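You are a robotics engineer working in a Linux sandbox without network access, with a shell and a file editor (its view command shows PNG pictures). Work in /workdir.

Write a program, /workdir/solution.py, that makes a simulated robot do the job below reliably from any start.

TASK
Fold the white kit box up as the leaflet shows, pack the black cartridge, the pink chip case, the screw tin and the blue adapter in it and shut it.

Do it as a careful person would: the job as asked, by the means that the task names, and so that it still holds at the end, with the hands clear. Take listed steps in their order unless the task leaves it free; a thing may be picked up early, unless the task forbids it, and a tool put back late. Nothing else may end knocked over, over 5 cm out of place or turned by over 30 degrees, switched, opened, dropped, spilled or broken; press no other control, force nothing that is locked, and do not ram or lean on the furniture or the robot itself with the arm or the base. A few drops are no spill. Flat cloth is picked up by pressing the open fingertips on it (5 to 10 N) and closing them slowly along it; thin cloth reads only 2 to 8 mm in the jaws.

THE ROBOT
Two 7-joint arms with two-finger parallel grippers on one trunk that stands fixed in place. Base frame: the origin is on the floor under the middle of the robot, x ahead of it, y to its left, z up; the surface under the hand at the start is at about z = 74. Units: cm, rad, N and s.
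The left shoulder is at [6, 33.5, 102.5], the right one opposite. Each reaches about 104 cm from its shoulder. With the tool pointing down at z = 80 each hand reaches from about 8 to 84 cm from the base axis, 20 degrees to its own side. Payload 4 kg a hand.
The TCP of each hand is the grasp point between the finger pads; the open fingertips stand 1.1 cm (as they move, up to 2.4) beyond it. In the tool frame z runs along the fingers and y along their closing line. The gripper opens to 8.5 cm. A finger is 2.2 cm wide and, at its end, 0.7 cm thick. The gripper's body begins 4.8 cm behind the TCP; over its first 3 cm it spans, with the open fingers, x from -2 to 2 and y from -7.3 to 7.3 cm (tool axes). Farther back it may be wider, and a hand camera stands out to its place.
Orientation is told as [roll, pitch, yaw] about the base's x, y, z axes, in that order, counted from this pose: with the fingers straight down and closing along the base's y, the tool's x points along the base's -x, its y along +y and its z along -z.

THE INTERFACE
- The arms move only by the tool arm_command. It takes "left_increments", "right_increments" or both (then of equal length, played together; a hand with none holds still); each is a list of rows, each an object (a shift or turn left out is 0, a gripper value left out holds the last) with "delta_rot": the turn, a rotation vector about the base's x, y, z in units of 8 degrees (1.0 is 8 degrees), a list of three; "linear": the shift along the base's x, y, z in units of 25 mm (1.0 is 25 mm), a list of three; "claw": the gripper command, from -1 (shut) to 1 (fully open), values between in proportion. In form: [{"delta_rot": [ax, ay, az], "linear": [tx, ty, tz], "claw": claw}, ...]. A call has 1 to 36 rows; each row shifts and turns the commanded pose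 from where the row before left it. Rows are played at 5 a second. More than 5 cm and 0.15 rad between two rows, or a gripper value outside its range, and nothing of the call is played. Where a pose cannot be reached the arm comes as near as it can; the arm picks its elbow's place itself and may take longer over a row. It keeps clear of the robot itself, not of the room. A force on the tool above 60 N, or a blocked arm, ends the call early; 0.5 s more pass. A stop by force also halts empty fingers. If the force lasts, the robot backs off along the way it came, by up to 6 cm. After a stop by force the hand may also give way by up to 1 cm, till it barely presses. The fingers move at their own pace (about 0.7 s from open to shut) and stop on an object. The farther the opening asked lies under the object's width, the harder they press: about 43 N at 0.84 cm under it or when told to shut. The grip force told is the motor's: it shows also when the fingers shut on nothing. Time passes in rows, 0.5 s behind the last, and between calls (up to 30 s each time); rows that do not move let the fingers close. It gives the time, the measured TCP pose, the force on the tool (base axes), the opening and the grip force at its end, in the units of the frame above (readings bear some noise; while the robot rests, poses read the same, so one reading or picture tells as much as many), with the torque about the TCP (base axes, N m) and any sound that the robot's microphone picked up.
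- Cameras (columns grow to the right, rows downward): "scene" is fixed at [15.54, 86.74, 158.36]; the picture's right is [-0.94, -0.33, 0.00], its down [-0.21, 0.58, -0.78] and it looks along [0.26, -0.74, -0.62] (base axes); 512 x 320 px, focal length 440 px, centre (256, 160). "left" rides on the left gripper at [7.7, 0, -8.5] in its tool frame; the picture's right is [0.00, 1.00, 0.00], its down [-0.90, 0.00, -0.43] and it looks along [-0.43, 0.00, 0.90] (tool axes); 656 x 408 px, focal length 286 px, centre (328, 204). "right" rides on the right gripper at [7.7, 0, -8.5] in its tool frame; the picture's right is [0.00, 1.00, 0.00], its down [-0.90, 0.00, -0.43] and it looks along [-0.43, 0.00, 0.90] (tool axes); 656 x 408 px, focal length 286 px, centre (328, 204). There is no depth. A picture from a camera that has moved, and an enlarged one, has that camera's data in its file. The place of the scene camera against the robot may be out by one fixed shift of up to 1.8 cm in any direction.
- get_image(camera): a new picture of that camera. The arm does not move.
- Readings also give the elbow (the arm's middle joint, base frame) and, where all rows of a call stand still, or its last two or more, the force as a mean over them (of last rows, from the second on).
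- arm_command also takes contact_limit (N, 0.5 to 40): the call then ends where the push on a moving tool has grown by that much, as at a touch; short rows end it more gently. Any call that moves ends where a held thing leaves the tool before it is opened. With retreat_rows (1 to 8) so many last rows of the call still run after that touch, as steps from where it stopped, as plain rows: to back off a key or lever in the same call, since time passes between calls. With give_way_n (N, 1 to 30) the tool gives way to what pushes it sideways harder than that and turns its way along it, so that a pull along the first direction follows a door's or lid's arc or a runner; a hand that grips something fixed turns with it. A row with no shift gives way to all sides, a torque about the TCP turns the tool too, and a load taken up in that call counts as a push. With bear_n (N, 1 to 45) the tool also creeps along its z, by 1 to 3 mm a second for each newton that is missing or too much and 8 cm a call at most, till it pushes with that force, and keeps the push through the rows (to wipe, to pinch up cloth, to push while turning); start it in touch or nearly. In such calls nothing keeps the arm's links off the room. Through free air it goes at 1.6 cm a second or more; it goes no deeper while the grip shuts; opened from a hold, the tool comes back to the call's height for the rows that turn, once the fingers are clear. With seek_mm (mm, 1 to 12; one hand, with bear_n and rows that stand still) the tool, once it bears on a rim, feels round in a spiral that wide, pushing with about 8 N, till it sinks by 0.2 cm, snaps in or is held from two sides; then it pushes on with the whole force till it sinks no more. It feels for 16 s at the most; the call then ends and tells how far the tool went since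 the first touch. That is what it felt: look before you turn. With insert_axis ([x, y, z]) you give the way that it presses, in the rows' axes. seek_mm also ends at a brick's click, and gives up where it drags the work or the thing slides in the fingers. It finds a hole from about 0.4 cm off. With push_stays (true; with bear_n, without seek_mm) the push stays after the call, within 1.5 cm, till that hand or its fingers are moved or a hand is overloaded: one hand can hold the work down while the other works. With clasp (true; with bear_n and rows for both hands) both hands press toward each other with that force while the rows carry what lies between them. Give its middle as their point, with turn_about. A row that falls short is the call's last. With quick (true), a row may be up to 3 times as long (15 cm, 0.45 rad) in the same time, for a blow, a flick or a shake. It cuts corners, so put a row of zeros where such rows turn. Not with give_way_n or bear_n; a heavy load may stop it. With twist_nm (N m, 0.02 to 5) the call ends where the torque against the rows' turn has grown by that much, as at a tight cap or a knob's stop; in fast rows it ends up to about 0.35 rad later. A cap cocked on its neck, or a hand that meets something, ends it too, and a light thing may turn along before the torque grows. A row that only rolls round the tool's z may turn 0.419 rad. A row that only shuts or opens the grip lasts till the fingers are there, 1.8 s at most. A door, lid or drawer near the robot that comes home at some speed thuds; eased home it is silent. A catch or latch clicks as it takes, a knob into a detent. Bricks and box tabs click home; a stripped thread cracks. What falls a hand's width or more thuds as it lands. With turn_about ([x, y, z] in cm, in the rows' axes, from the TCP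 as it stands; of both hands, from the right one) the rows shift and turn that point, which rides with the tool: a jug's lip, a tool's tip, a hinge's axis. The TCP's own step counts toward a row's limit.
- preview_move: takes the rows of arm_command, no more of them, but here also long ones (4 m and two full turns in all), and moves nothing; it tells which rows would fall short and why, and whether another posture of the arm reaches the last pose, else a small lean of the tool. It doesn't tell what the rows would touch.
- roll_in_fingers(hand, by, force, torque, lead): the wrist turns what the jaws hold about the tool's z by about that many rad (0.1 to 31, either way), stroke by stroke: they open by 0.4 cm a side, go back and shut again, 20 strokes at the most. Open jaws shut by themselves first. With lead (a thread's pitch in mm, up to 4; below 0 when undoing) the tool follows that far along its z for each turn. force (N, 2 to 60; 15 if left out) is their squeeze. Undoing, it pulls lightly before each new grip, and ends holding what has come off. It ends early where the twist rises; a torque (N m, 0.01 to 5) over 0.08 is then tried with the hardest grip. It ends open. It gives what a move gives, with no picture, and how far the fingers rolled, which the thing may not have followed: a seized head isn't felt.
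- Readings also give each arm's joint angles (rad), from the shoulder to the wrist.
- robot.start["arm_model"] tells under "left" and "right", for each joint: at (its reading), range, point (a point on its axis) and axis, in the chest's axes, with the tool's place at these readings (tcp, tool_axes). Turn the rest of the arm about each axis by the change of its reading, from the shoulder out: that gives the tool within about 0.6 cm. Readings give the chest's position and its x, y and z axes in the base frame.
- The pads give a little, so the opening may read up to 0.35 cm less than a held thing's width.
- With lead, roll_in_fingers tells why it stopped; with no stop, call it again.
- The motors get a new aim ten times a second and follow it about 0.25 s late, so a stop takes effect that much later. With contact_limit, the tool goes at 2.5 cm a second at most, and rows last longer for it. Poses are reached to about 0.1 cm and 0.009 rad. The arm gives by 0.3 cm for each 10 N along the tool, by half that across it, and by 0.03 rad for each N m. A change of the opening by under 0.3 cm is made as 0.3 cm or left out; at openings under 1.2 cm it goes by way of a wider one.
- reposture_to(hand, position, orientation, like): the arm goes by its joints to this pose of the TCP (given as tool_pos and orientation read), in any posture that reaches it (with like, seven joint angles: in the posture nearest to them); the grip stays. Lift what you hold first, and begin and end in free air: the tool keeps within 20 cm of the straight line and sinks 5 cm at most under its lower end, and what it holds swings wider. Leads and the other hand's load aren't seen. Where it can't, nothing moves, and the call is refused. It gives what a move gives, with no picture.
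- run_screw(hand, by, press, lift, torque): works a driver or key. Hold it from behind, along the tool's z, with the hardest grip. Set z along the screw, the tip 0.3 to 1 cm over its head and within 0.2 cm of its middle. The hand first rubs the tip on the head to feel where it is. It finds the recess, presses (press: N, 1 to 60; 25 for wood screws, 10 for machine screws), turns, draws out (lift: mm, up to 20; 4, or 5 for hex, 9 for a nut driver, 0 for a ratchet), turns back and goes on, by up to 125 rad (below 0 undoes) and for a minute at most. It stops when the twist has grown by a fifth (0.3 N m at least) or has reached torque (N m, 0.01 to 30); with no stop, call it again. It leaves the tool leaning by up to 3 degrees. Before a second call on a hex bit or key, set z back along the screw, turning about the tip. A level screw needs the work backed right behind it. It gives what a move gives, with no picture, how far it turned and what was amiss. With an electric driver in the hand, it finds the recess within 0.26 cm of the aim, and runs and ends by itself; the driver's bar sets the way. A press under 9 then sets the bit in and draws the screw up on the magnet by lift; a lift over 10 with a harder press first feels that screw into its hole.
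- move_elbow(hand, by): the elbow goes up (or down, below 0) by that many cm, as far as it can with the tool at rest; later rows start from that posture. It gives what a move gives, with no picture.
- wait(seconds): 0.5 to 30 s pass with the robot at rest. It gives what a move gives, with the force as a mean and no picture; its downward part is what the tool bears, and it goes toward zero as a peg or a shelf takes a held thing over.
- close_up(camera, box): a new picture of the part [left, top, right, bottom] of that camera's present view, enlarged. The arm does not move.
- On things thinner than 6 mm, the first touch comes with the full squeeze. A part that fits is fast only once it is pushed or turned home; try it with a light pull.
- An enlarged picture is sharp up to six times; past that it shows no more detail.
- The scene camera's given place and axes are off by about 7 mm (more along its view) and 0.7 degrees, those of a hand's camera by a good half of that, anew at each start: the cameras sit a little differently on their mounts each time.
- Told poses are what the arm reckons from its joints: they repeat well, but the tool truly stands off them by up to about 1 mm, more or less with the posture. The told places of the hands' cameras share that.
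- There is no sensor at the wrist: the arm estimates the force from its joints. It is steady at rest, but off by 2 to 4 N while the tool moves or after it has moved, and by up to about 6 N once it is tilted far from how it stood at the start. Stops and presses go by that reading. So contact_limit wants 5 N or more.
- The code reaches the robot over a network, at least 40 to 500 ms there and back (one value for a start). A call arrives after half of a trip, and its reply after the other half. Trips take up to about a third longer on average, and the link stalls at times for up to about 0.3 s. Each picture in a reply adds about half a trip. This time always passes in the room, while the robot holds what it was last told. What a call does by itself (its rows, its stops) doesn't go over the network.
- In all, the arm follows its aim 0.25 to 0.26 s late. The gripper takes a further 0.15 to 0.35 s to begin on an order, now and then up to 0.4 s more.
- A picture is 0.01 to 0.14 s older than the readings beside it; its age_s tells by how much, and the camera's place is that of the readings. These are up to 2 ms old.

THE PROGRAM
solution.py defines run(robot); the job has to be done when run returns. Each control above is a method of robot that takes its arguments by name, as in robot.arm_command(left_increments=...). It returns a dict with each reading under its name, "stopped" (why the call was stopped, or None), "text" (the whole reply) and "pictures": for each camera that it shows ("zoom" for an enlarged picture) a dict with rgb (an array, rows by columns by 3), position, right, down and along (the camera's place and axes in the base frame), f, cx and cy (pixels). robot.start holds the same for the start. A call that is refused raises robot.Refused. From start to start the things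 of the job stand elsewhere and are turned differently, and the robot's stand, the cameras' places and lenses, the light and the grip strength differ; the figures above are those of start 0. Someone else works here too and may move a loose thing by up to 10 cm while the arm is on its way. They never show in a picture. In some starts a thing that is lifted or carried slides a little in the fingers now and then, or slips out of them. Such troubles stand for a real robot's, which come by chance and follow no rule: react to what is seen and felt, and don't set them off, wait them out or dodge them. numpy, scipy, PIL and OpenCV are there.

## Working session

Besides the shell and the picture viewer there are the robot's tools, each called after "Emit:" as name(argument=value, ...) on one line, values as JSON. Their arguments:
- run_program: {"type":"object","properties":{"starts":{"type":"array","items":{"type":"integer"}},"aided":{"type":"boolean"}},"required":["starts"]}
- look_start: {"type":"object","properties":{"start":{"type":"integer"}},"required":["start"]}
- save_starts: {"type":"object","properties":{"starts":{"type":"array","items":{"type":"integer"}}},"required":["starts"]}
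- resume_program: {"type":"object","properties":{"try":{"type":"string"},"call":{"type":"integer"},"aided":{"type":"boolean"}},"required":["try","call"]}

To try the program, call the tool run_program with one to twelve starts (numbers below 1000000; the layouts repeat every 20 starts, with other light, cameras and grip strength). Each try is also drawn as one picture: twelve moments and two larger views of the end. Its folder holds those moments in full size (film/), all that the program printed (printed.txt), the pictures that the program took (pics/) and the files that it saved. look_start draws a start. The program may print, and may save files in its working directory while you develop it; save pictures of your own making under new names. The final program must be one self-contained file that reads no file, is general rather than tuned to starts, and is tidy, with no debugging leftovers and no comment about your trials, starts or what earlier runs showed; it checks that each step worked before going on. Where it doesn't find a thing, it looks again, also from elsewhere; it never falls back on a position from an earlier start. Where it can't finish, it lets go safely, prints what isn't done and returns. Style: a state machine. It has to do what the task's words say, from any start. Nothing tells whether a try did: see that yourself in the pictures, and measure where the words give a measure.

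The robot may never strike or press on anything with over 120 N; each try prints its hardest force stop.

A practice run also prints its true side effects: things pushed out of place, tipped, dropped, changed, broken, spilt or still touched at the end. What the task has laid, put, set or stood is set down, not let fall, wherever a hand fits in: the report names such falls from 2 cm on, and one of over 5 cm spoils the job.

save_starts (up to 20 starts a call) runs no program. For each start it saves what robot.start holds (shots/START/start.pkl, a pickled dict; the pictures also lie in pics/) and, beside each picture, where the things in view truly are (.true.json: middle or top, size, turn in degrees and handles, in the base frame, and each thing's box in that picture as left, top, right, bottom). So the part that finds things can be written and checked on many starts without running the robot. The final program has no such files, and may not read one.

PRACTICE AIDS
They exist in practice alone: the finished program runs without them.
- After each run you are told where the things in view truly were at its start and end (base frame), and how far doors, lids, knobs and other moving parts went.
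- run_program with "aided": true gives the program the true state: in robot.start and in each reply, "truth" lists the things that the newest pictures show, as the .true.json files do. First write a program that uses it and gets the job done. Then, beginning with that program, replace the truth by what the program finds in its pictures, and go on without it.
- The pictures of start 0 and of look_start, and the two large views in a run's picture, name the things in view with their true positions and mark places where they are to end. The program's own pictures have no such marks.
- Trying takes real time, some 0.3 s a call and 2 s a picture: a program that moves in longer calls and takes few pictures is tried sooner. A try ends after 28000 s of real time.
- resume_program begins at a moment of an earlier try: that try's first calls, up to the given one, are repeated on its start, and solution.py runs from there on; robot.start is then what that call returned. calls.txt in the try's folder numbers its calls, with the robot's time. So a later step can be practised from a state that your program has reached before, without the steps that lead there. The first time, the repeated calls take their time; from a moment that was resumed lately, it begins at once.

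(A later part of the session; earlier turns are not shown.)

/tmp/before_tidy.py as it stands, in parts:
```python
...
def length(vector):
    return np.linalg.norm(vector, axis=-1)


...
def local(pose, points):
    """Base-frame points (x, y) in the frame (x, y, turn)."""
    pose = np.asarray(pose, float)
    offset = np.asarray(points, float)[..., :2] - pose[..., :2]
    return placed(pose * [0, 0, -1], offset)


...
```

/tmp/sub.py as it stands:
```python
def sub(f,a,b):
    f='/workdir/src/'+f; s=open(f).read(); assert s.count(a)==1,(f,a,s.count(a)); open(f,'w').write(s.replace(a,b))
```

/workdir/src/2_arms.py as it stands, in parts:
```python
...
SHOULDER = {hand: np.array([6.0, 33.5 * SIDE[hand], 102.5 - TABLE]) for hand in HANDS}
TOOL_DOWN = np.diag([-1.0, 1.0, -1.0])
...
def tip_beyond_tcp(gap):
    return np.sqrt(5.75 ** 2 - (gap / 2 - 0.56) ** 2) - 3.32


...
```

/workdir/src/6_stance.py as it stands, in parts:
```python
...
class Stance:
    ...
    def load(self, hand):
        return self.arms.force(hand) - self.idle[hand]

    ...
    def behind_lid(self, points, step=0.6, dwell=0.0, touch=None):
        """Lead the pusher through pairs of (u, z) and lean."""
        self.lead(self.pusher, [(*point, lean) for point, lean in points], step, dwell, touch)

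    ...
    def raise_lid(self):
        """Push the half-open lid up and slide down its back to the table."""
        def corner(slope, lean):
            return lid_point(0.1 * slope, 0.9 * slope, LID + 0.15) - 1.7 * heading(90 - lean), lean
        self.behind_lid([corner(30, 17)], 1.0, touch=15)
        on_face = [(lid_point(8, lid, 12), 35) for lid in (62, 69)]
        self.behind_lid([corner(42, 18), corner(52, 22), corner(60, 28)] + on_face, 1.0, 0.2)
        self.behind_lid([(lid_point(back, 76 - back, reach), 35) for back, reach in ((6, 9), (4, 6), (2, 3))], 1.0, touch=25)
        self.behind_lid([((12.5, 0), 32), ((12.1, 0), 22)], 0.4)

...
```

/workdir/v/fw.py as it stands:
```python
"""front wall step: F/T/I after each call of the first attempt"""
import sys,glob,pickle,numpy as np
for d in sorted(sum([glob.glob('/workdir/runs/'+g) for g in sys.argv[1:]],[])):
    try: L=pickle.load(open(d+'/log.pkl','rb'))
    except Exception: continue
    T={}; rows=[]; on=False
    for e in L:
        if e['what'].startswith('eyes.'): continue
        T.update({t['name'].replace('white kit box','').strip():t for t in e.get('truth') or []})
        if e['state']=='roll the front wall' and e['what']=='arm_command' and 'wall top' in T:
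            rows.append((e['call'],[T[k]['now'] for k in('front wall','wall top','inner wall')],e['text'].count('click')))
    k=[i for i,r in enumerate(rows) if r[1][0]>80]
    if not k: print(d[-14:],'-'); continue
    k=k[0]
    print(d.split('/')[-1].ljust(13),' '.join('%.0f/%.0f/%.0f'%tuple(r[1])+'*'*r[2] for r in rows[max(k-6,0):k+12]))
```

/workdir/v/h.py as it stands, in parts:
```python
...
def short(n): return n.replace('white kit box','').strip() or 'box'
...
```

```bash
cd /workdir && python3 v/fw.py '094_*'; grep -n "==" runs/094_start1039/log.txt | tail -20; awk '/== lift the lid/,0' runs/094_start1039/log.txt | cut -c1-220 | head -120
```

```text
094_start1039 3/32/14 0/11/-0 -0/11/-0 2/37/13 13/62/12 40/66/10 81/65/9 78/88/12 91/98/32 90/98/56 88/96/62 88/96/63 88/94/65 88/80/86 89/72/100 88/71/91 89/72/100 90/74/106
094_start110  -0/9/-0 -0/32/14 10/67/12 36/71/9 78/72/8 74/93/12 91/99/34 90/98/56 88/97/61 88/93/67 88/79/89 89/72/100 90/76/105 89/80/98** 89/80/98 91/86/93 89/87/92 89/87/92
094_start111  -0/9/-0 -0/32/14 8/67/12 34/72/10 72/77/9 71/96/11 91/99/37 90/98/56 88/97/61 88/94/65 88/81/85 89/76/94 90/80/101 89/81/98** 89/81/98 91/87/92 89/88/91 89/88/91
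094_start71   -0/8/-0 -0/32/14 9/67/12 34/72/9 74/75/9 72/95/12 91/99/36 90/98/57 88/97/61 88/93/67 88/78/91 89/72/101 90/78/103 89/81/98** 89/81/98 91/87/92 89/87/92 89/87/92
094_start72   5/26/15 0/8/-0 -0/7/-0 2/41/15 12/63/15 40/67/13 82/66/11 80/87/13 91/98/34 90/98/56 88/96/62 88/95/63 88/82/84 88/79/88 89/74/97 88/75/85 89/72/100 90/73/107
094_start76   0/10/0 -0/34/14 8/69/12 34/74/9 76/75/8 74/95/10 91/99/35 90/98/57 88/97/61 88/83/82 89/73/98 90/77/103 90/80/101 89/81/98** 89/81/98 91/86/93 89/86/93 89/86/93
1:== survey None #0 t=0
8:== fold a side left #14 t=38
26:== fold a side right #34 t=76
45:== slide the box [ 42.7 -14.8   4.7] #55 t=120
54:== fold ears right #65 t=145
70:== fold ears left #83 t=183
86:== roll the front wall None #101 t=224
134:== slide the box [ 37.5  -9.2 -30.8] #151 t=324
144:== lift the lid's edge None #162 t=356
161:== raise the lid None #181 t=386
185:== raise the lid None #206 t=460
201:== survey None #221 t=504
209:== raise the lid None #235 t=530
229:== raise the lid None #256 t=605
== lift the lid's edge None #162 t=356
#163 L[15.9 -0.2 12.09|-0 -1 -1|j7 152] R[31.1 0.2 12.13|-2 -2 -1|j7 -63] 
   ~look #165 0.4s q0.74 box(37.8 -9.2 -30.8) sight bl,
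#166 L[16.0 -0.2 5.53|2 -1 0] R[31.1 0.1 5.19|-1 -2 0] 
#167 L[15.9 -0.2 1.49|1 -1 0] R[31.2 0.1 1.15|-3 -0 -0] 
#168 L[16.0 -0.2 0.61|-3 1 14] R[31.2 0.1 -0.17|-3 -2 0] 
   ~look #170 0.3s q0.54 box(37.8 -9.2 -30.8) sight 
#171 L[16.0 -0.2 0.59|-8 3 24] R[30.8 0.1 0.03|-1 -2 -1] 
#172 L[16.0 -0.2 0.59|-8 3 24] R[30.7 0.1 -0.14|-1 -2 -1] 
#173 L[16.3 -0.3 0.60|-11 3 27] R[30.2 0.1 0.03|8 -1 -0]  fp=2
#174 L[16.3 -0.3 0.62|-5 1 23] R[30.6 0.1 -0.15|-4 -2 3]  fp=0
#175 L[16.7 -0.4 0.60|-11 1 25] R[30.1 0.0 -0.12|17 2 4] 
#176 L[16.7 -0.5 0.60|-10 0 24] R[28.7 -0.1 2.54|8 -1 4]  fp=55
#177 L[16.7 -0.5 0.62|3 -2 20] R[31.3 0.1 -0.14|-1 -0 1]  fp=27
#178 L[15.9 -0.1 12.05|1 -0 0|j7 129] R[31.3 -0.0 12.08|-0 -1 -3|j7 -62] 
#179 L[15.8 0.0 15.05|1 -0 -0|w8.48 0N|j7 152] R[31.1 0.2 15.16|-0 0 -2|w8.52 0N|j7 -62] 
   ~look #181 1.3s q0.70 box(37.8 -9.2 -30.8) fp=27/27 sight bl,
== raise the lid None #181 t=386
#182 L[-8.0 -0.2 12.03|-1 -1 -0|j7 127] R[31.2 0.1 12.13|-2 -1 -0|j7 -63] 
   ~look #184 0.5s q0.81 box(38.0 -8.9 -32.1) sight pi,bl,
#185 L[-7.9 -0.2 9.60|1 -0 1] R[31.2 0.1 5.11|0 -1 0] 
#186 L[-7.8 -0.2 5.61|1 -0 1] R[31.2 0.1 1.12|-1 -2 1] 
#187 L[-7.3 -0.3 4.43|-5 -0 21] 
#188 R[29.0 0.0 1.49|3 -0 -0]  fp=51
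#189 R[13.5 0.0 16.41|1 -2 0|j7 -82]  L=73 fp=32
#190 R[13.0 0.1 16.43|1 -1 -0|j7 -83]  L=75
#191 R[27.3 0.1 9.38|-1 -2 -0]  L=34 fp=28
#192 R[25.1 0.0 5.88|6 -1 4]  L=28 fp=45
#193 R[15.8 -0.1 12.35|-0 -6 5|j7 -62]  L=78 fp=-27
#194 R[13.6 -0.0 2.81|-1 -2 1]  L=88 fp=-81
#195 R[13.2 0.0 0.56|-1 -2 1]  L=99 fp=-125
#196 R[12.8 0.0 0.61|7 1 -1]  L=102
#197 R[11.5 0.0 3.22|2 -3 -3]  B=13 L=106
#198 R[13.4 0.0 0.52|-1 -2 -1]  B=4 L=90
#199 R[12.4 0.1 1.23|14 -2 0]  B=15 L=102
#200 R[9.0 0.2 3.90|11 -1 6]  bl=90 br=89 B=25 L=123 fp=-60
#201 R[18.0 0.0 11.74|-2 -2 -3|j7 -65]  SL=89 L=69
#202 L[-12.6 -0.1 8.00|0 -3 -2]  B=9
#203 L[-12.6 -0.1 12.09|-0 -2 -1|j7 120] R[18.2 0.1 12.12|-2 -2 -3|j7 -65] 
#204 L[-8.0 -0.6 22.12|-1 -1 -1|w8.52 0N|j7 131] R[31.1 0.4 22.14|-1 -2 -1|w8.52 0N|j7 -60] 
   ~look #206 8.9s q0.72 box(38.0 -9.3 -30.7) B=9/9 L=69/69 fp=95/-60 sight pi,bl,
== raise the lid None #206 t=460
#207 L[-7.9 -0.1 22.06|-1 -0 -0|w0.68 2N|j7 132] R[31.2 0.1 22.08|-2 -1 0|w1.12 2N|j7 -59] 
   ~look #209 0.5s q0.78 box(38.0 -9.1 -30.9) sight pi,sc,bl,
#210 L[-7.8 -0.2 9.67|1 -1 0] R[31.1 0.0 5.05|-1 -1 1]  br=81
#211 L[-7.8 -0.1 5.60|0 -1 0] R[31.1 0.2 1.06|-1 -1 1]  bl=80
#212 L[-7.3 -0.2 4.39|-5 2 19]  box(38.1 -9.3 0.1 y-31)
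#213 R[24.4 0.1 5.40|-1 -1 -1] 
#214 R[15.4 0.1 11.93|-3 -1 -3|j7 -61]  L=74
#215 R[13.7 0.1 2.63|1 -2 1]  B=0 L=76 fp=-86
#216 R[13.5 0.2 1.91|2 -6 27]  L=86 fp=-106
#217 R[13.0 0.2 1.96|10 -6 28]  L=89 fp=-108
#218 R[12.5 0.0 3.44|15 -3 3]  B=16 L=74 fp=-104
#219 R[13.7 0.2 1.84|2 -6 25]  B=-0 L=84
#220 R[12.7 0.1 1.96|18 -5 18]  L=89 fp=-108
#221 R[12.7 0.1 2.22|-1 -2 4]  L=86 fp=-100 box(37.3 -9.0 0.1 y-30)   ! ['stopped in row 3 (left hand): the force on the tool passed its limit at 60 N (the readings are from after the stop); the commanded pose is now the
!!  a move was stopped (stopped in row 3 (left hand): the force on the tool passed its limit at 60 N (the readings are from after the stop); the commanded pose is now the measured one)
== survey None #221 t=504
#222 L[-7.6 -0.3 25.08|1 -1 -0|j7 112] R[12.7 0.1 23.85|-2 -0 -2|j7 -69]  L=69 fp=-62 box(34.7 -7.5 0.1 y-31)
#223 L[-22.8 34.2 24.01|-1 -1 -2|j7 176] R[10.0 -20.6 23.74|-1 0 -3|j7 108] 
#226 L[-0.1 43.1 23.96|-0 -1 -1|j7 163] R[28.5 -4.9 23.71|-1 -0 -1|j7 140] 
#229 L[-13.5 42.0 23.97|-0 -1 -2|j7 -81] R[21.4 -16.1 24.07|0 -0 -1|j7 -98] 
#230 L[-13.5 42.0 23.95|-0 -1 -2|j7 -81] R[21.4 -16.1 24.05|0 -0 -1|j7 -98] 
#233 L[-5.5 44.4 24.02|-0 -2 -1|j7 2] R[27.1 -10.2 24.06|-0 1 0|j7 -23] 
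   ~survey #235 17.0s q0.84 box(34.6 -7.8 -31.4) bl=79/80 L=67/69 fp=32/-62 sight bl,pi,sc,bl,
== raise the lid None #235 t=530
#236 L[-7.8 -0.0 22.08|0 -0 -1|j7 133] R[31.1 0.2 22.12|-0 -0 0|j7 -56] 
   ~look #238 0.6s q0.83 box(34.7 -7.5 -31.4) BAD black 0.52 2 sight bl,pi,bl,
#239 L[-7.7 -0.0 9.61|0 -0 0] R[31.1 0.2 5.20|-0 -2 -1] 
#240 L[-7.6 -0.0 5.69|1 -2 0] R[31.0 0.2 1.17|-0 -1 -0] 
#241 L[-7.1 -0.1 4.52|-6 1 23] 
#242 R[24.4 0.2 5.50|-2 -1 -2] 
#243 R[15.4 0.2 11.96|-3 -2 -3|j7 -56]  L=76
#244 R[13.6 0.2 2.71|-2 -2 -0]  L=78 fp=-87
#245 R[13.2 0.4 1.65|-1 -5 21]  L=89 fp=-116
#246 R[12.9 0.4 1.66|8 -6 21]  L=91
#247 R[11.2 0.3 3.37|-0 -1 -2]  B=13 L=109
#248 R[13.3 0.4 0.57|-3 -1 -1]  B=7 L=88
#249 R[12.4 0.4 1.37|14 -2 3]  B=20 L=108
#250 R[9.0 0.5 3.92|12 -2 7]  bl=90 br=90 B=22 L=125 fp=-65
#251 R[18.1 0.4 11.81|-1 -2 -3|j7 -60]  L=72
#252 L[-12.4 -0.1 8.05|-1 -1 -1]  B=7
#253 L[-12.4 -0.1 12.20|-1 -1 -1|j7 114] R[18.1 0.4 12.14|-0 -1 -3|j7 -60] 
#254 L[-7.8 -0.4 22.12|-1 -1 -1|w8.52 0N|j7 128] R[31.1 -0.3 22.02|-1 -2 -0|w8.48 0N|j7 -57] 
   ~look #256 8.2s q0.80 box(35.0 -7.6 -31.2) sight pi,bl,
== raise the lid None #256 t=605
#257 L[-7.7 -0.1 22.14|-1 -1 -2|j7 129] R[31.0 0.0 21.99|-0 -0 -1|j7 -56] 
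   ~look #259 0.6s q0.81 box(35.0 -7.6 -31.0) BAD black 0.51 2 sight bl,pi,bl,
#260 L[-7.6 -0.1 9.67|1 -1 -0] R[31.0 0.0 4.99|-1 -1 1]  br=81
#261 L[-7.6 -0.1 5.72|1 -2 0] R[31.0 0.0 1.03|-1 -1 -0]  bl=80
#262 L[-7.3 -0.1 4.47|-9 2 21] 
#263 R[24.3 0.0 5.32|-2 -1 -2]  L=70 box(35.1 -7.8 0.1 y-31)
#264 R[15.3 -0.0 11.82|-2 -2 -2|j7 -56]  I=96 L=77
#265 R[13.6 -0.0 2.55|-0 -1 1]  B=0 fp=-88
#266 R[13.3 0.1 1.85|-0 -7 29]  L=87 fp=-107
#267 R[12.9 0.1 1.87|8 -6 28]  L=89
#268 R[12.5 0.0 3.36|16 -0 2]  B=16 L=75 fp=-105
#269 R[13.6 0.1 1.81|1 -8 28]  B=-0 L=85
#270 R[12.7 0.1 1.94|17 -4 14]  T=84 L=89 fp=-108
#271 R[8.6 0.2 3.66|6 -2 7]  bl=88 br=88 T=85 I=94 B=21 L=126 fp=-69 box(34.4 -7.5 0.1 y-30)
#272 R[18.0 0.0 11.62|-2 -3 -2|j7 -60]  L=71 fp=-67 box(34.8 -7.7 0.1 y-30)
#273 L[-12.4 -0.1 8.12|-0 -1 -1]  B=6
#274 L[-12.4 -0.1 12.25|-1 -2 -0|j7 114] R[18.1 0.0 11.99|-1 -2 -1|j7 -59] 
#275 L[-7.9 0.0 21.85|0 -0 -0|w8.48 0N|j7 129] R[31.0 -0.1 21.98|-2 -3 -2|w8.52 0N|j7 -57] 
   ~look #277 9.2s q0.82 box(34.8 -7.7 -30.1) L=69/71 sight pi,bl,
```

View /workdir/runs/094_start1039/film.png

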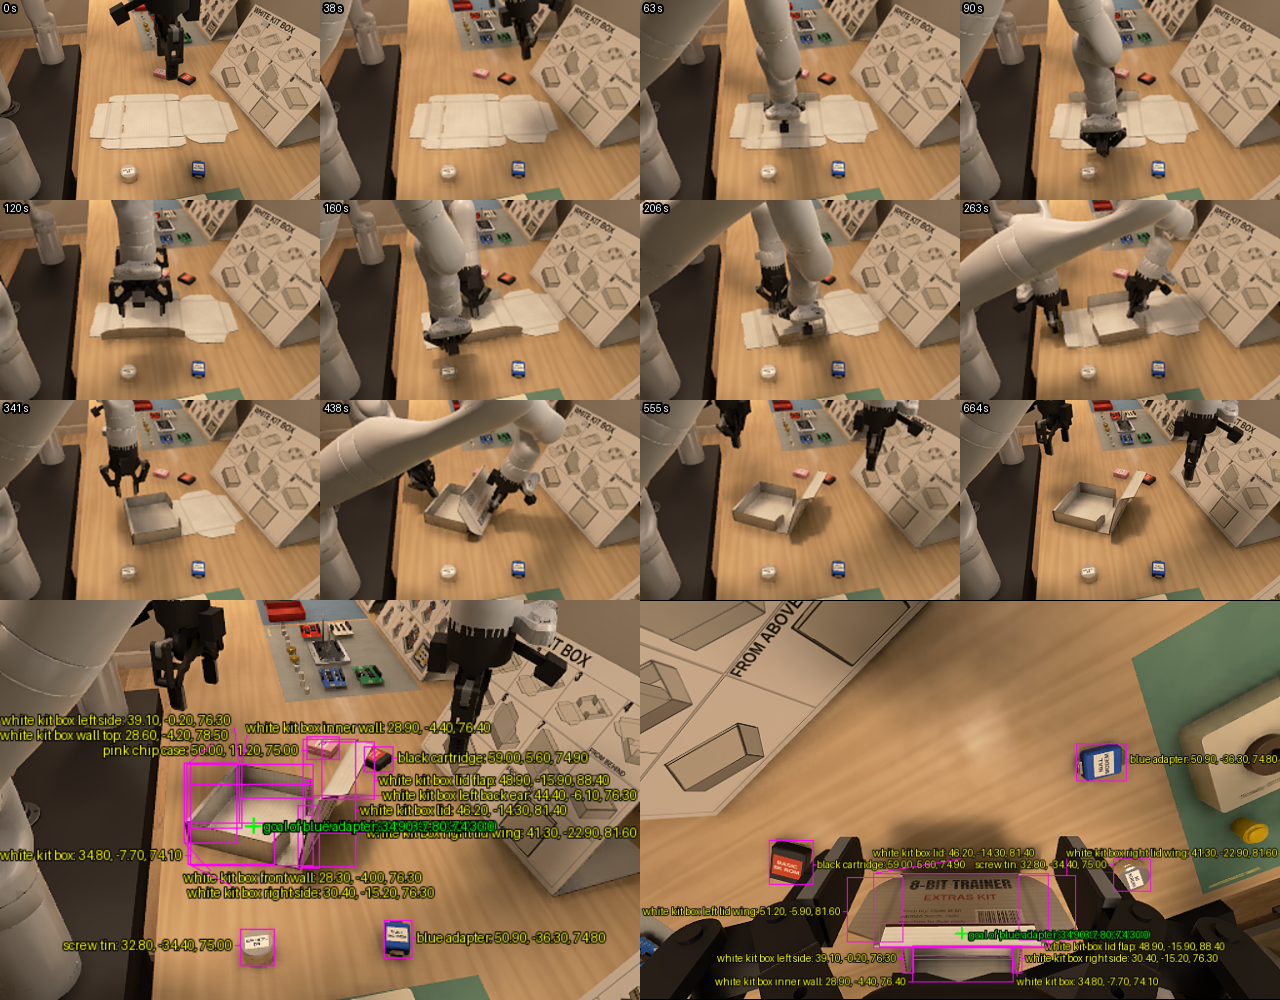

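```bash
cd /workdir && cat v/rl.py; python3 v/rl.py '094_*' '089_*' '090_*' | cut -c1-260; for r in 094_start72 094_start110 094_start71; do awk '/== raise the lid/,/== fold a wing/' runs/$r/log.txt | cut -c1-140 | sed -n '7,16p'; echo; done
```

```text
import sys,glob,pickle,numpy as np
exec(open('/workdir/v/h.py').read())
for pat in sys.argv[1:]:
  for d in sorted(glob.glob('/workdir/runs/'+pat)):
    try: L=pickle.load(open(d+'/log.pkl','rb'))
    except Exception: continue
    T={}; rows=[]
    for e in L:
        T.update({short(t['name']):t for t in e.get('truth') or []})
        if e.get('state')=='raise the lid' and e['what']=='arm_command' and 'box' in T or 'inside' in T and e.get('state')=='raise the lid' and e['what']=='arm_command':
            t=T['box']; P=np.r_[t['centre'][:2],t['yaw']+90]
            best=None
            for h in HANDS:
                ax=Rotation.from_euler('xyz',e[h+'_orientation']).as_matrix()@TOOL_DOWN
                p=np.array(e[h+'_tool_pos'])+ax[:,2]*tip_beyond_tcp(e[h+'_grip_width']); edge=p-ax[:,0]*1.1
                q=local(P,edge)
                if q[0]>3: best=(h[0],q[0],edge[2]-74,np.degrees(np.arcsin(-ax[2,0])),local(P*[0,0,1],e[h+'_force'])[0],e[h+'_force'][2])
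            if best and best[2]<5.2 and best[1]<13.5: rows.append(f"{best[0]}({best[1]:.1f} {best[2]:.2f} {best[4]:.0f}N) B{T['back wall']['now']:.0f} L{T['lid']['now']:.0f}"+(f" t{T['box'].get('tilt')}" if T['box'].get('tilt') else ''))
    print(d.split('/')[-1],' | '.join(rows))
094_start1039 r(12.4 3.45 -1N) B-0 L88 | r(12.0 0.98 -1N) B0 L99 | r(11.5 1.01 7N) B1 L102 | r(10.2 3.63 2N) B13 L106 | r(12.1 0.93 -2N) B4 L90 | r(11.2 1.65 14N) B15 L102 | r(7.8 4.08 11N) B25 L123 | r(12.5 3.26 1N) B0 L76 | r(12.2 2.34 2N) B-0 L86 | r(11.7 2
094_start110 r(12.4 3.30 3N) B6 L71 | r(11.9 0.87 1N) B8 L81 | r(11.7 1.04 12N) B10 L80 | r(10.0 3.69 3N) B54 L46 | r(12.0 0.82 -0N) B31 L54 | r(9.9 1.42 3N) B43 L48 | r(7.3 3.51 8N) B91 L44 t3
094_start111 r(12.3 3.21 4N) B6 L75 | r(11.8 0.88 6N) B7 L83 | r(11.8 1.02 17N) B8 L83 | r(10.1 3.78 8N) B52 L54 | r(11.8 0.84 1N) B30 L56 | r(9.8 1.37 5N) B44 L47 | r(7.4 3.48 13N) B91 L45 t3
094_start71 r(12.4 3.21 3N) B6 L70 | r(11.9 0.83 1N) B8 L81 | r(11.7 0.90 12N) B10 L81 | r(10.2 3.52 4N) B50 L46 | r(12.0 0.81 2N) B30 L55 | r(10.0 1.34 4N) B41 L51 | r(7.3 3.46 10N) B91 L45 t3
094_start72 l(12.5 3.12 4N) B6 L69 | l(12.1 0.79 2N) B8 L81 | l(11.8 0.79 16N) B9 L81 | l(10.3 3.43 6N) B50 L46 | l(12.1 0.82 2N) B30 L55 | l(10.0 1.28 4N) B41 L51 | l(7.4 3.30 12N) B91 L44 t2
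094_start76 r(12.5 3.30 3N) B6 L71 | r(11.9 0.88 1N) B8 L81 | r(11.8 1.09 10N) B11 L80 | r(10.1 3.67 4N) B52 L47 | r(12.1 0.84 2N) B31 L54 | r(10.1 1.49 2N) B42 L49 | r(7.4 3.50 7N) B91 L44 t2
089_start110 r(12.5 3.22 3N) B6 L72 | r(11.8 0.84 1N) B8 L81 | r(11.7 1.00 12N) B10 L80 | r(10.1 3.58 4N) B52 L46 | r(12.0 0.84 -1N) B30 L54 | r(10.0 1.41 2N) B42 L49 | r(7.4 3.42 8N) B91 L45 t2
089_start111 r(12.4 3.26 3N) B6 L72 | r(11.8 0.88 3N) B8 L81 | r(11.7 1.16 15N) B12 L79 | r(10.0 3.67 5N) B54 L45 | r(11.9 0.90 2N) B32 L53 | r(9.9 1.45 5N) B44 L48 | r(7.3 3.63 12N) B91 L44 t4
089_start113 r(12.5 3.17 2N) B6 L70 | r(11.9 0.93 3N) B8 L82 | r(11.8 0.89 13N) B8 L82 | r(10.3 3.46 5N) B50 L46 | r(12.1 0.94 -0N) B30 L55 | r(10.0 1.20 2N) B41 L51 | r(7.5 3.38 7N) B91 L45 t3
089_start115 l(12.5 3.12 1N) B6 L69 | l(12.1 0.86 2N) B8 L80 | l(11.8 0.81 9N) B9 L81 | l(10.4 3.36 3N) B48 L47 | l(12.3 0.85 1N) B28 L56 | l(10.2 1.22 4N) B38 L53 | l(7.5 3.21 6N) B91 L44 t2
089_start117 r(12.4 3.08 5N) B6 L70 | r(11.8 0.80 2N) B8 L81 | r(11.6 0.80 12N) B9 L81 | r(10.2 3.43 5N) B50 L47 | r(12.0 0.80 2N) B29 L55 | r(9.8 1.24 4N) B42 L50 | r(7.2 3.37 10N) B91 L45 t3
089_start118 l(12.5 3.14 5N) B6 L69 | l(11.8 0.81 3N) B8 L81 | l(11.7 0.80 13N) B9 L81 | l(10.1 3.51 5N) B52 L46 | l(12.0 0.78 -0N) B31 L54 | l(10.0 1.34 4N) B42 L50 | l(7.4 3.34 7N) B91 L45 t2
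089_start72 l(12.5 3.15 7N) B6 L69 | l(11.8 0.81 3N) B8 L82 | l(11.8 0.77 15N) B9 L81 | l(10.1 3.50 8N) B52 L46 | l(12.1 0.81 2N) B30 L54 | l(9.9 1.36 5N) B44 L48 | l(7.4 3.26 13N) B91 L45 t2
089_start74 l(12.5 3.27 4N) B6 L70 | l(11.9 0.89 3N) B8 L80 | l(11.7 0.86 13N) B10 L81 | l(10.2 3.59 5N) B51 L47 | l(12.0 0.87 1N) B30 L54 | l(10.0 1.46 6N) B42 L49 | l(7.4 3.44 8N) B91 L45 t2
090_start1039 
090_start106 l(12.4 3.11 4N) B6 L70 | l(11.9 0.83 2N) B8 L80 | l(11.7 0.83 17N) B9 L81 | l(10.2 3.48 4N) B50 L47 | l(12.1 0.84 -0N) B29 L54 | l(10.0 1.30 4N) B40 L51 | l(7.4 3.22 10N) B91 L44 t1
090_start113 r(12.5 3.18 2N) B6 L72 | r(11.9 0.92 3N) B7 L83 | r(11.8 0.95 16N) B7 L84 | r(10.2 3.56 4N) B52 L47 | r(12.0 0.91 -0N) B31 L55 | r(9.8 1.35 3N) B44 L48 | r(7.4 3.40 10N) B91 L46 t3
090_start95 l(12.5 3.26 5N) B6 L69 | l(12.0 0.85 2N) B8 L80 | l(11.7 0.93 12N) B10 L80 | l(10.2 3.54 5N) B51 L46 | l(12.1 0.86 1N) B30 L54 | l(9.9 1.39 4N) B43 L49 | l(7.3 3.39 8N) B91 L44 t3
#190 L[28.9 0.1 1.36|6 0 3]  fp=50
#191 L[13.3 0.0 16.31|4 -1 -1|j7 -126]  L=74 fp=33
#192 L[12.7 0.0 16.35|3 -1 0|j7 -127]  L=76
#193 L[27.1 -0.0 9.21|3 0 0]  L=35 fp=29
#194 L[24.3 0.0 5.31|1 -1 1] 
#195 L[15.4 0.0 11.76|2 -2 0|j7 -92]  L=70
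#196 L[13.5 -0.0 2.49|4 -1 -1]  B=6
#197 L[13.1 -0.0 0.37|2 0 3]  L=81
#198 L[12.9 -0.1 0.38|16 -0 2]  B=9
#199 L[11.3 -0.1 3.02|6 -1 0]  bl=86 br=86 B=50 L=46

#166 R[28.7 -0.0 1.28|4 1 1]  fp=56
#167 R[13.2 0.0 16.12|1 2 0|j7 -78]  L=76 fp=40
#168 R[12.5 0.0 16.19|2 1 1|j7 -78]  L=78
#169 R[26.7 0.0 9.35|-1 1 1]  L=36 fp=34
#170 R[24.4 0.1 5.49|-1 2 0] 
#171 R[15.3 0.1 11.85|0 0 -1|j7 -59]  L=71
#172 R[13.5 0.1 2.66|3 1 1]  B=6
#173 R[13.1 0.1 0.46|1 2 0]  B=8 L=81
#174 R[13.0 0.1 0.65|12 0 1]  B=10
#175 R[11.2 0.1 3.29|3 1 -1]  bl=86 br=86 B=54 L=46

#181 R[29.1 -0.0 1.56|7 2 -0]  fp=53
#182 R[13.6 0.0 16.33|1 1 -1|j7 -65]  L=74 fp=32
#183 R[13.0 0.0 16.35|2 1 -1|j7 -66]  L=77
#184 R[27.3 -0.0 9.22|1 0 0]  L=35 fp=28
#185 R[24.6 0.0 5.38|2 2 -0] 
#186 R[15.6 0.0 11.85|2 1 -0|j7 -48]  L=70
#187 R[13.8 -0.1 2.59|3 1 3]  B=6
#188 R[13.4 -0.0 0.42|1 1 2]  B=8 L=81
#189 R[13.2 -0.1 0.51|12 2 1] 
#190 R[11.7 -0.1 3.12|4 -0 -1]  bl=86 br=86 B=50 L=46
```

```bash
cd /workdir && cat > /tmp/a.py <<'E'
import sys,glob,pickle,numpy as np
exec(open('/workdir/v/h.py').read())
def show(d,calls):
    L=pickle.load(open('/workdir/runs/'+d+'/log.pkl','rb')); T={}
    for e in L:
        T.update({short(t['name']):t for t in e.get('truth') or []})
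        if e['what']=='arm_command' and e['call'] in calls:
            t=T['box']; P=np.r_[t['centre'][:2],t['yaw']+90]
            h='right'
            ax=Rotation.from_euler('xyz',e[h+'_orientation']).as_matrix()@TOOL_DOWN
            p=np.array(e[h+'_tool_pos'])+ax[:,2]*tip_beyond_tcp(e[h+'_grip_width'])
            w=p-33.35*ax[:,2]-[0,0,74]
            print(e['call'],e['clock'],local(P,p).round(2),round(p[2]-74,2),'lean',np.degrees(np.arcsin(-ax[2,0])).round(1),'side',np.degrees(np.arcsin(-ax[2,1])).round(1),'d',length(w-SHOULDER[h]).round(1),e[h+'_force'],e[h+'_joint angles'],[round(T[k]['now'],1) for k in ('back wall','lid','lid flap')],e['stopped'])
show('094_start1039',range(188,195)); print(); show('094_start71',range(181,188)); print(); show('094_start110',range(166,173))
E
python3 /tmp/a.py; sed -n 185,196p runs/094_start1039/calls.txt | cut -c1-250; sed -n 1,110p src/5_plan.py
```

```text
188 402.8 [28.7  -0.36] 1.49 lean -0.3 side 0.2 d 57.4 [2.5, -1.7, -0.3] [-0.227, 1.045, -0.771, 1.349, 0.771, 1.049, -1.237] [-0.1, 0.3, 50.7] None
189 412.8 [13.27 -0.06] 16.41 lean -0.1 side 0.0 d 51.4 [-0.4, -1.8, 0.0] [-0.194, 0.674, -0.939, 1.599, 0.579, 1.169, -1.435] [-0.1, 72.7, 31.9] None
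190 414.8 [ 1.27e+01 -1.00e-02] 16.43 lean -0.0 side 0.1 d 51.1 [0.2, -1.2, -0.5] [-0.188, 0.667, -0.941, 1.609, 0.576, 1.162, -1.445] [-0.1, 75.2, 31.3] None
191 419.2 [27.04 -0.29] 9.38 lean 0.1 side 0.1 d 57.8 [-1.9, -0.8, -0.1] [-0.243, 0.927, -0.841, 1.33, 0.696, 1.185, -1.215] [-0.1, 34.5, 27.6] None
192 421.5 [24.81 -0.28] 5.88 lean 16.7 side 0.3 d 62.2 [4.7, -4.1, 3.8] [-0.272, 1.122, -0.899, 1.115, 0.567, 1.382, -1.061] [-0.1, 28.5, 45.1] None
193 425.3 [15.5  -0.22] 12.35 lean 35.2 side 0.2 d 62.7 [-3.4, -5.0, 5.0] [-0.295, 1.138, -0.997, 1.087, 0.349, 1.604, -1.082] [-0.1, 78.0, -27.3] None
194 429.8 [13.34 -0.09] 2.81 lean 35.4 side 0.2 d 60.2 [-2.3, -1.5, 1.1] [-0.291, 1.244, -0.939, 1.216, 0.401, 1.396, -1.068] [-0.0, 87.5, -80.9] None

181 362.0 [28.79  0.16] 1.56 lean -0.7 side 0.4 d 60.8 [7.0, -0.3, -0.1] [0.194, 0.991, -0.335, 1.204, 0.34, 0.988, -0.937] [-0.0, 0.2, 52.7] None
182 372.0 [13.24  0.21] 16.33 lean -0.3 side 0.2 d 54.5 [1.7, 0.6, -1.4] [0.293, 0.599, -0.431, 1.489, 0.267, 1.108, -1.141] [-0.0, 74.3, 32.4] None
183 373.8 [12.6   0.21] 16.35 lean -0.2 side 0.2 d 54.2 [2.5, 0.3, -0.7] [0.302, 0.59, -0.431, 1.501, 0.265, 1.103, -1.152] [-0.0, 77.1, 31.9] None
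184 378.2 [26.95  0.22] 9.22 lean -0.1 side 0.2 d 61.1 [0.7, 0.0, 0.0] [0.187, 0.874, -0.382, 1.189, 0.321, 1.131, -0.944] [-0.0, 35.3, 28.5] None
185 380.6 [24.25  0.26] 5.38 lean 16.7 side -0.1 d 65.5 [2.5, 0.9, -0.4] [0.131, 1.077, -0.445, 0.949, 0.192, 1.386, -0.819] [-0.0, 36.4, 28.5] None
186 384.4 [15.21  0.23] 11.85 lean 34.6 side -0.0 d 66.0 [1.8, -0.1, -0.4] [0.108, 1.073, -0.52, 0.916, 0.017, 1.649, -0.845] [-0.0, 69.9, 28.4] None
187 388.8 [13.31  0.08] 2.59 lean 34.5 side -0.1 d 63.6 [3.1, -0.2, 2.8] [0.101, 1.164, -0.52, 1.054, 0.058, 1.433, -0.82] [6.3, 69.6, 28.4] None

166 366.6 [28.66 -0.3 ] 1.28 lean -0.5 side 0.2 d 62.1 [3.4, -1.8, 1.4] [0.031, 1.045, -0.452, 1.134, 0.456, 1.049, -1.145] [-0.0, -0.0, 56.0] None
167 376.8 [13.07 -0.03] 16.12 lean -0.3 side 0.2 d 57.3 [1.4, 0.9, 0.5] [0.169, 0.688, -0.517, 1.363, 0.349, 1.178, -1.356] [-0.0, 75.8, 39.5] None
168 378.7 [12.42 -0.03] 16.19 lean -0.2 side 0.1 d 57.1 [1.6, -0.4, 1.2] [0.178, 0.681, -0.517, 1.372, 0.346, 1.175, -1.367] [-0.0, 78.2, 38.5] None
169 383.2 [26.59 -0.14] 9.35 lean -0.1 side 0.1 d 62.5 [-0.6, 1.6, 0.8] [0.044, 0.922, -0.473, 1.119, 0.403, 1.185, -1.138] [-0.0, 36.3, 33.9] None
170 385.7 [24.16 -0.08] 5.49 lean 16.8 side 0.2 d 66.2 [0.1, 1.8, 0.2] [-0.026, 1.115, -0.55, 0.897, 0.258, 1.393, -0.99] [-0.0, 36.3, 33.9] None
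171 389.5 [15.09 -0.05] 11.85 lean 35.1 side 0.1 d 66.8 [0.2, 0.2, -1.2] [-0.059, 1.131, -0.672, 0.857, 0.086, 1.62, -1.028] [-0.0, 70.7, 33.8] None
172 394.1 [13.35  0.03] 2.66 lean 35.1 side 0.2 d 64.8 [2.6, -0.8, 0.9] [-0.063, 1.225, -0.658, 0.984, 0.124, 1.414, -1.0] [5.7, 71.4, 33.8] None
185 394.8 s arm_command
186 397.2 s arm_command
187 399.4 s arm_command
188 402.8 s arm_command
189 412.8 s arm_command
190 414.8 s arm_command
191 419.2 s arm_command
192 421.5 s arm_command
193 425.3 s arm_command
194 429.8 s arm_command
195 431.8 s arm_command
196 433.3 s arm_command
# ------------------------------------------------------------------------------------ planning

HOVER = 12.0            # fingertips travel at this height while the lid is down
HIGH_HOVER = 22.0       # and at this one while it is up
LOOKING_HEIGHT = 5.45   # a held part waits at this height outside the box
CROSSING_HEIGHT = 6.2   # and goes over the wall at this one
ARM_ROOM = 12.0         # between the middle lines of the two arms
SWING_LEAN, PRESS_LEAN = -20.0, -30.0   # keep a hand that works on a wing clear of the flap

# A job for both hands on one line: the line's origin (u, v) and direction in the box frame, then pairs of
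# poses (distance along the line, height, lean, distance to its left, turn) of the pushing hand and of the holding one.
LINES = {'front wall': ((0, 0, 180), [((18.7, HOVER, 0), (-4.6, HOVER, 0)), ((19.5, 0, 0), (-4.6, 0, 20)),
                                      ((12, 5, 0), (-4.6, 0, 20)), ((3.2, 2, 0), (-4.6, 0, 20)),
                                      ((7, HOVER, 0), (-4.6, HOVER, 20))]),
         'lid flap': ((FLAP_U, 0, 0), [((5.6, HOVER, 0), (-9.6, HOVER, 0)), ((5.8, 0, 0), (-9.6, 0, 20)),
                                       ((0, 2, 0), (-9.6, 0, 20))]),
         'lid': ((0, 0, 0), [((31, HOVER, 0), (-8, HOVER, 0)), ((31, 0, 0), (-7.8, 4, 30)), ((15.5, 2, 35), (-7.8, 4, 30)),
                             ((15.3, 12, 25), (-7.8, 4, 30))]),
         'shutting': ((0, 0, 0), [((18, HIGH_HOVER, 0), (-9, HIGH_HOVER, 0)), ((15.4, 4, 35), (-7.8, 4, 30)),
                                  ((7.5, 5, 10), (-7, 5, 0))])}
for _side in HANDS:
    _foot = (0, SIDE[_side] * FLOOR_V, SIDE[_side] * 90)
    LINES[_side + ' side'] = (_foot, [((6.5, HOVER, 0), (-9.3, HOVER, 0)), ((6.6, 0, 0), (-9.2, 0, 25)),
                                      ((-1.5, 2, 0), (-9.2, 0, 25))])
    LINES[_side + ' ears'] = (_foot, [((4.1, HOVER, 0), (-9.3, HOVER, 0))] + [
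        ((along, z, 8, end * across), (-9.2, 0, 25)) for end in (1, -1)
        for along, z, across in ((3.4, 8, 10.3), (1, 1.4, 11.4), (-3.9, 1.4, 8))])
    LINES[_side + ' lid wing'] = (_foot, [((2, HIGH_HOVER, 0, -11 * SIDE[_side], 180), (-9.3, HIGH_HOVER, 0))] + [
        ((along, 13, SWING_LEAN if turn > 0 else PRESS_LEAN, -u * SIDE[_side], 180 + turn * SIDE[_side]), (-9.2, 0, 25))
        for along, u, turn in ((4, 11, -20), (2, 10, 12), (1.3, 8.7, 44), (0.2, 8, 76), (-1.2, 8, 108))])
TRAY_LINES = ('left ears', 'right ears', 'front wall')
LID_LINES = ('lid flap', 'lid', 'packing', 'shutting')
WING_LINES = ('left lid wing', 'right lid wing', 'packing')
GATES = [(-2.5, 14.5), (-2.5, -14.5), (-13.0, 0.0)]     # where a part may be lifted to go over a wall

# Areas are lists of rectangles (u from, u to, half width).
TRAY_AREA = [(-11, 13, 10.3)]
LID_AREA = [(12, 25, 12.5), (25, 29.5, 8.5)]
BLANK_AREA = [(-17.5, 13, 13.5)] + LID_AREA
SIDE_FINGER_AREA = [(-1.8, 1.8, 16.6)]
FRONT_FINGER_AREA = [(-20.3, -16, 2)]
LID_FINGER_AREA = [(5, 15, 12.5), (29, 33, 2.2)]
HAND_AREA = [(-6, 1, 18), (29, 36, 4)]      # to be kept clear of things that are not the job's


def line_pose(box_pose, line, along, z, lean=0.0, across=0.0, facing=0.0):
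    """The pose of a shut hand on a line, its camera standing out along it (or back, with facing 180)."""
    box_pose = np.asarray(box_pose, float)
    point = placed(box_pose, placed(line, (along, across, z)))
    azimuth = box_pose[..., 2] + line[2] + facing
    return np.concatenate([point, np.stack([azimuth, lean + 0 * azimuth, 0 * azimuth], -1)], -1)


def footprint(box):
    return TRAY_AREA + LID_AREA * int(box.lid_down()) if box.front_locked() else BLANK_AREA


def area_points(area, spacing=2.0):
    grids = [np.meshgrid(np.linspace(first, last, int((last - first) / spacing) + 2),
                         np.linspace(-half, half, int(2 * half / spacing) + 2)) for first, last, half in area]
    return np.concatenate([np.stack(grid, -1).reshape(-1, 2) for grid in grids])


def area_distance(area, points):
    """From points (u, v) to the nearest of an area's rectangles."""
    u, v = points[..., 0], np.abs(points[..., 1])
    return np.min([np.hypot(np.maximum(np.maximum(first - u, u - last), 0), np.maximum(v - half, 0))
                   for first, last, half in area], 0)


def part_outline(name, pose):
    """Points round a part's top; its pose's turn is the direction of its length."""
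    width, size, height = PARTS[name][0]
    ring = heading(np.arange(0, 361, 45.0))
    if name != ROUND_PART:
        ring = np.round(ring)
    return placed(pose, along_path(np.c_[ring * [size / 2, width / 2], np.full(9, height)], 1.0))


def clearance(poses, points, held=0.0):
    """Least room between these points and an upright hand that comes down into each of these poses.

    `held` is the length of a part between the fingers.
    """
    poses = np.atleast_2d(poses)[:, None]
    x, y = np.moveaxis(local(poses[..., [0, 1, 3]], points), -1, 0)
    y, half, rise = np.abs(y), poses[..., 5] / 2, points[:, 2] - poses[..., 2]
    # from which height on, x from and to, half width
    solids = [(-0.1, -FINGER, FINGER, half + 1.3), (2.8, -2, 2, half + 2.3), (5.5, -2, 2, 7.3), (10, -5.3, 10.3, 4.6)]
    solids += [(-0.7, -held / 2, held / 2, half + 0.45)] * (held > 0)
    room = [np.where(rise > z, np.maximum(np.maximum(first - x, x - last), y - wide), 99) for z, first, last, wide in solids]
    return np.min(room, (0, 2))


def upright_grips(name, part, for_packing):
    """For each way to take a part: the width gripped, and the hand's pose with its fingers wide open and less so."""
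    for offset in range(0, 360, 30 if name == ROUND_PART else 180 if for_packing else 90):
        width = PARTS[name][0][offset // 90 % 2]
        yield width, [np.r_[part[:2], GRIP_HEIGHT, part[2] + offset, 0, width + spare] for spare in (2.2, 1.3)]


def follow_part(grip, name, part):
    """A planned grip, moved to where the part is now seen."""
    turn = 0 if name == ROUND_PART else wrap(part[2] - grip[3], 90)
    return altered(grip, x=part[0], y=part[1], azimuth=grip[3] + turn)


class Planner:
    """Chooses hands, grips, ways and places by what the arms can reach and by what stands about."""
```

```bash
cd /workdir && python3 - <<'E'
exec(open('/tmp/sub.py').read())
sub('6_stance.py','''        self.behind_lid([corner(30, 17)], 1.0, touch=15)
''','''        start, lean = corner(30, 17)        # reached level: going down here, a knuckle would catch the flap's edge
        self.behind_lid([(start + [2.4, 0], 6), (start, lean)], 1.0, touch=15)
''')
E
cat > /tmp/m2.py <<'E'
STOP = lambda job, name: name not in ('survey', 'decide', 'raise the lid')
E
python3 v/resm.py /tmp/m2.py 'raise the lid' 094_start1039
```

```text
094_start1039 181
```

Emit:
resume_program(try="094_start1039", call=181, aided=true)

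```text
start 1039: the program ran to its end; ended at 459 s after 25 calls; force stops 0; side effects: none; picture: runs/095_start1039/film.png
truly, at the start (base frame, cm): white kit box middle [39.9, -13.1, 74.1], turned -98.0 degrees; black cartridge middle [59.0, 5.6, 74.9], turned -141.0 degrees; white kit box inside top [40.1, -13.1, 74.3], turned -98.0 degrees; pink chip case middle [50.0, 11.2, 75.0], turned 54.0 degrees; screw tin middle [32.8, -34.4, 75.0], turned 178.0 degrees; blue adapter middle [50.9, -36.3, 74.8], turned -17.0 degrees; white kit box left side middle [41.5, -2.4, 74.1], turned to 0.0 degrees (shut 90.0, open 0.0); white kit box left back ear middle [50.9, -3.8, 74.1], turned to 0.0 degrees (shut 90.0, open 0.0); white kit box left front ear middle [31.8, -1.0, 74.1], turned to -0.0 degrees (shut 90.0, open 0.0); white kit box right back ear middle [47.8, -25.1, 74.1], turned to 0.0 degrees (shut 90.0, open 0.0); white kit box right side middle [38.4, -23.8, 74.1], turned to 0.0 degrees (shut 90.0, open 0.0); white kit box left lid wing middle [60.1, -6.1, 74.1], turned to 0.0 degrees (shut 90.0, open 0.0); joystick cover middle [44.5, -53.0, 76.3], turned -88.0 degrees; fire button middle [32.5, -49.5, 75.4], turned -90.0 degrees; white kit box right lid wing middle [57.2, -25.5, 74.1], turned to 0.0 degrees (shut 90.0, open 0.0); white kit box back wall middle [49.4, -14.4, 74.1], turned to -0.0 degrees (shut 90.0, open 0.0)
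truly, at the end (base frame, cm): white kit box middle [38.1, -9.2, 74.1], turned -121.0 degrees; black cartridge middle [59.0, 5.6, 74.9], turned -141.0 degrees; white kit box inside top [38.3, -9.3, 74.3], turned -121.0 degrees; pink chip case middle [50.0, 11.2, 75.0], turned 54.0 degrees; screw tin middle [32.8, -34.4, 75.0], turned 178.0 degrees; blue adapter middle [50.9, -36.3, 74.8], turned -17.0 degrees; white kit box wall top middle [32.0, -5.6, 78.5], turned to 82.4 degrees (shut 90.0, open 0.0); white kit box lid flap middle [46.9, -14.5, 92.6], turned to 28.7 degrees (shut 90.0, open 0.0); white kit box inner wall middle [32.4, -5.8, 76.4], turned to 96.5 degrees (shut 90.0, open 0.0); white kit box front wall middle [31.7, -5.4, 76.3], turned to 89.4 degrees (shut 90.0, open 0.0); white kit box lid middle [47.3, -14.7, 84.2], turned to 41.3 degrees (shut 90.0, open 0.0); white kit box right side middle [33.6, -16.7, 76.3], turned to 88.8 degrees (shut 90.0, open 0.0); white kit box left side middle [42.6, -1.8, 76.3], turned to 88.8 degrees (shut 90.0, open 0.0); white kit box right lid wing middle [42.2, -23.2, 84.4], turned to 0.2 degrees (shut 90.0, open 0.0); white kit box left lid wing middle [52.3, -6.3, 84.4], turned to 0.2 degrees (shut 90.0, open 0.0); leaflet middle [81.8, -11.0, 87.3], turned -82.0 degrees
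truly, parts that move: white kit box left side turns from 90 (shut) to 0 (open) degrees: 0 at the start, 0 to 146.1 on the way, 88.8 at the end; white kit box left back ear turns from 90 (shut) to 0 (open) degrees: 0 at the start, -27.9 to 143.7 on the way, 90 at the end; white kit box left front ear turns from 90 (shut) to 0 (open) degrees: -0 at the start, -27.9 to 144.8 on the way, 89.5 at the end; white kit box right back ear turns from 90 (shut) to 0 (open) degrees: 0 at the start, -26.1 to 145.2 on the way, 90 at the end; white kit box right side turns from 90 (shut) to 0 (open) degrees: 0 at the start, 0 to 145.5 on the way, 88.8 at the end; white kit box left lid wing turns from 90 (shut) to 0 (open) degrees: 0 at the start, 0 to 0.3 on the way, 0.2 at the end; white kit box right lid wing turns from 90 (shut) to 0 (open) degrees: 0 at the start, 0 to 0.2 on the way, 0.2 at the end; white kit box back wall turns from 90 (shut) to 0 (open) degrees: -0 at the start, -0.1 to 90.6 on the way, 46.2 at the end
calls 25 clock 458.5
```

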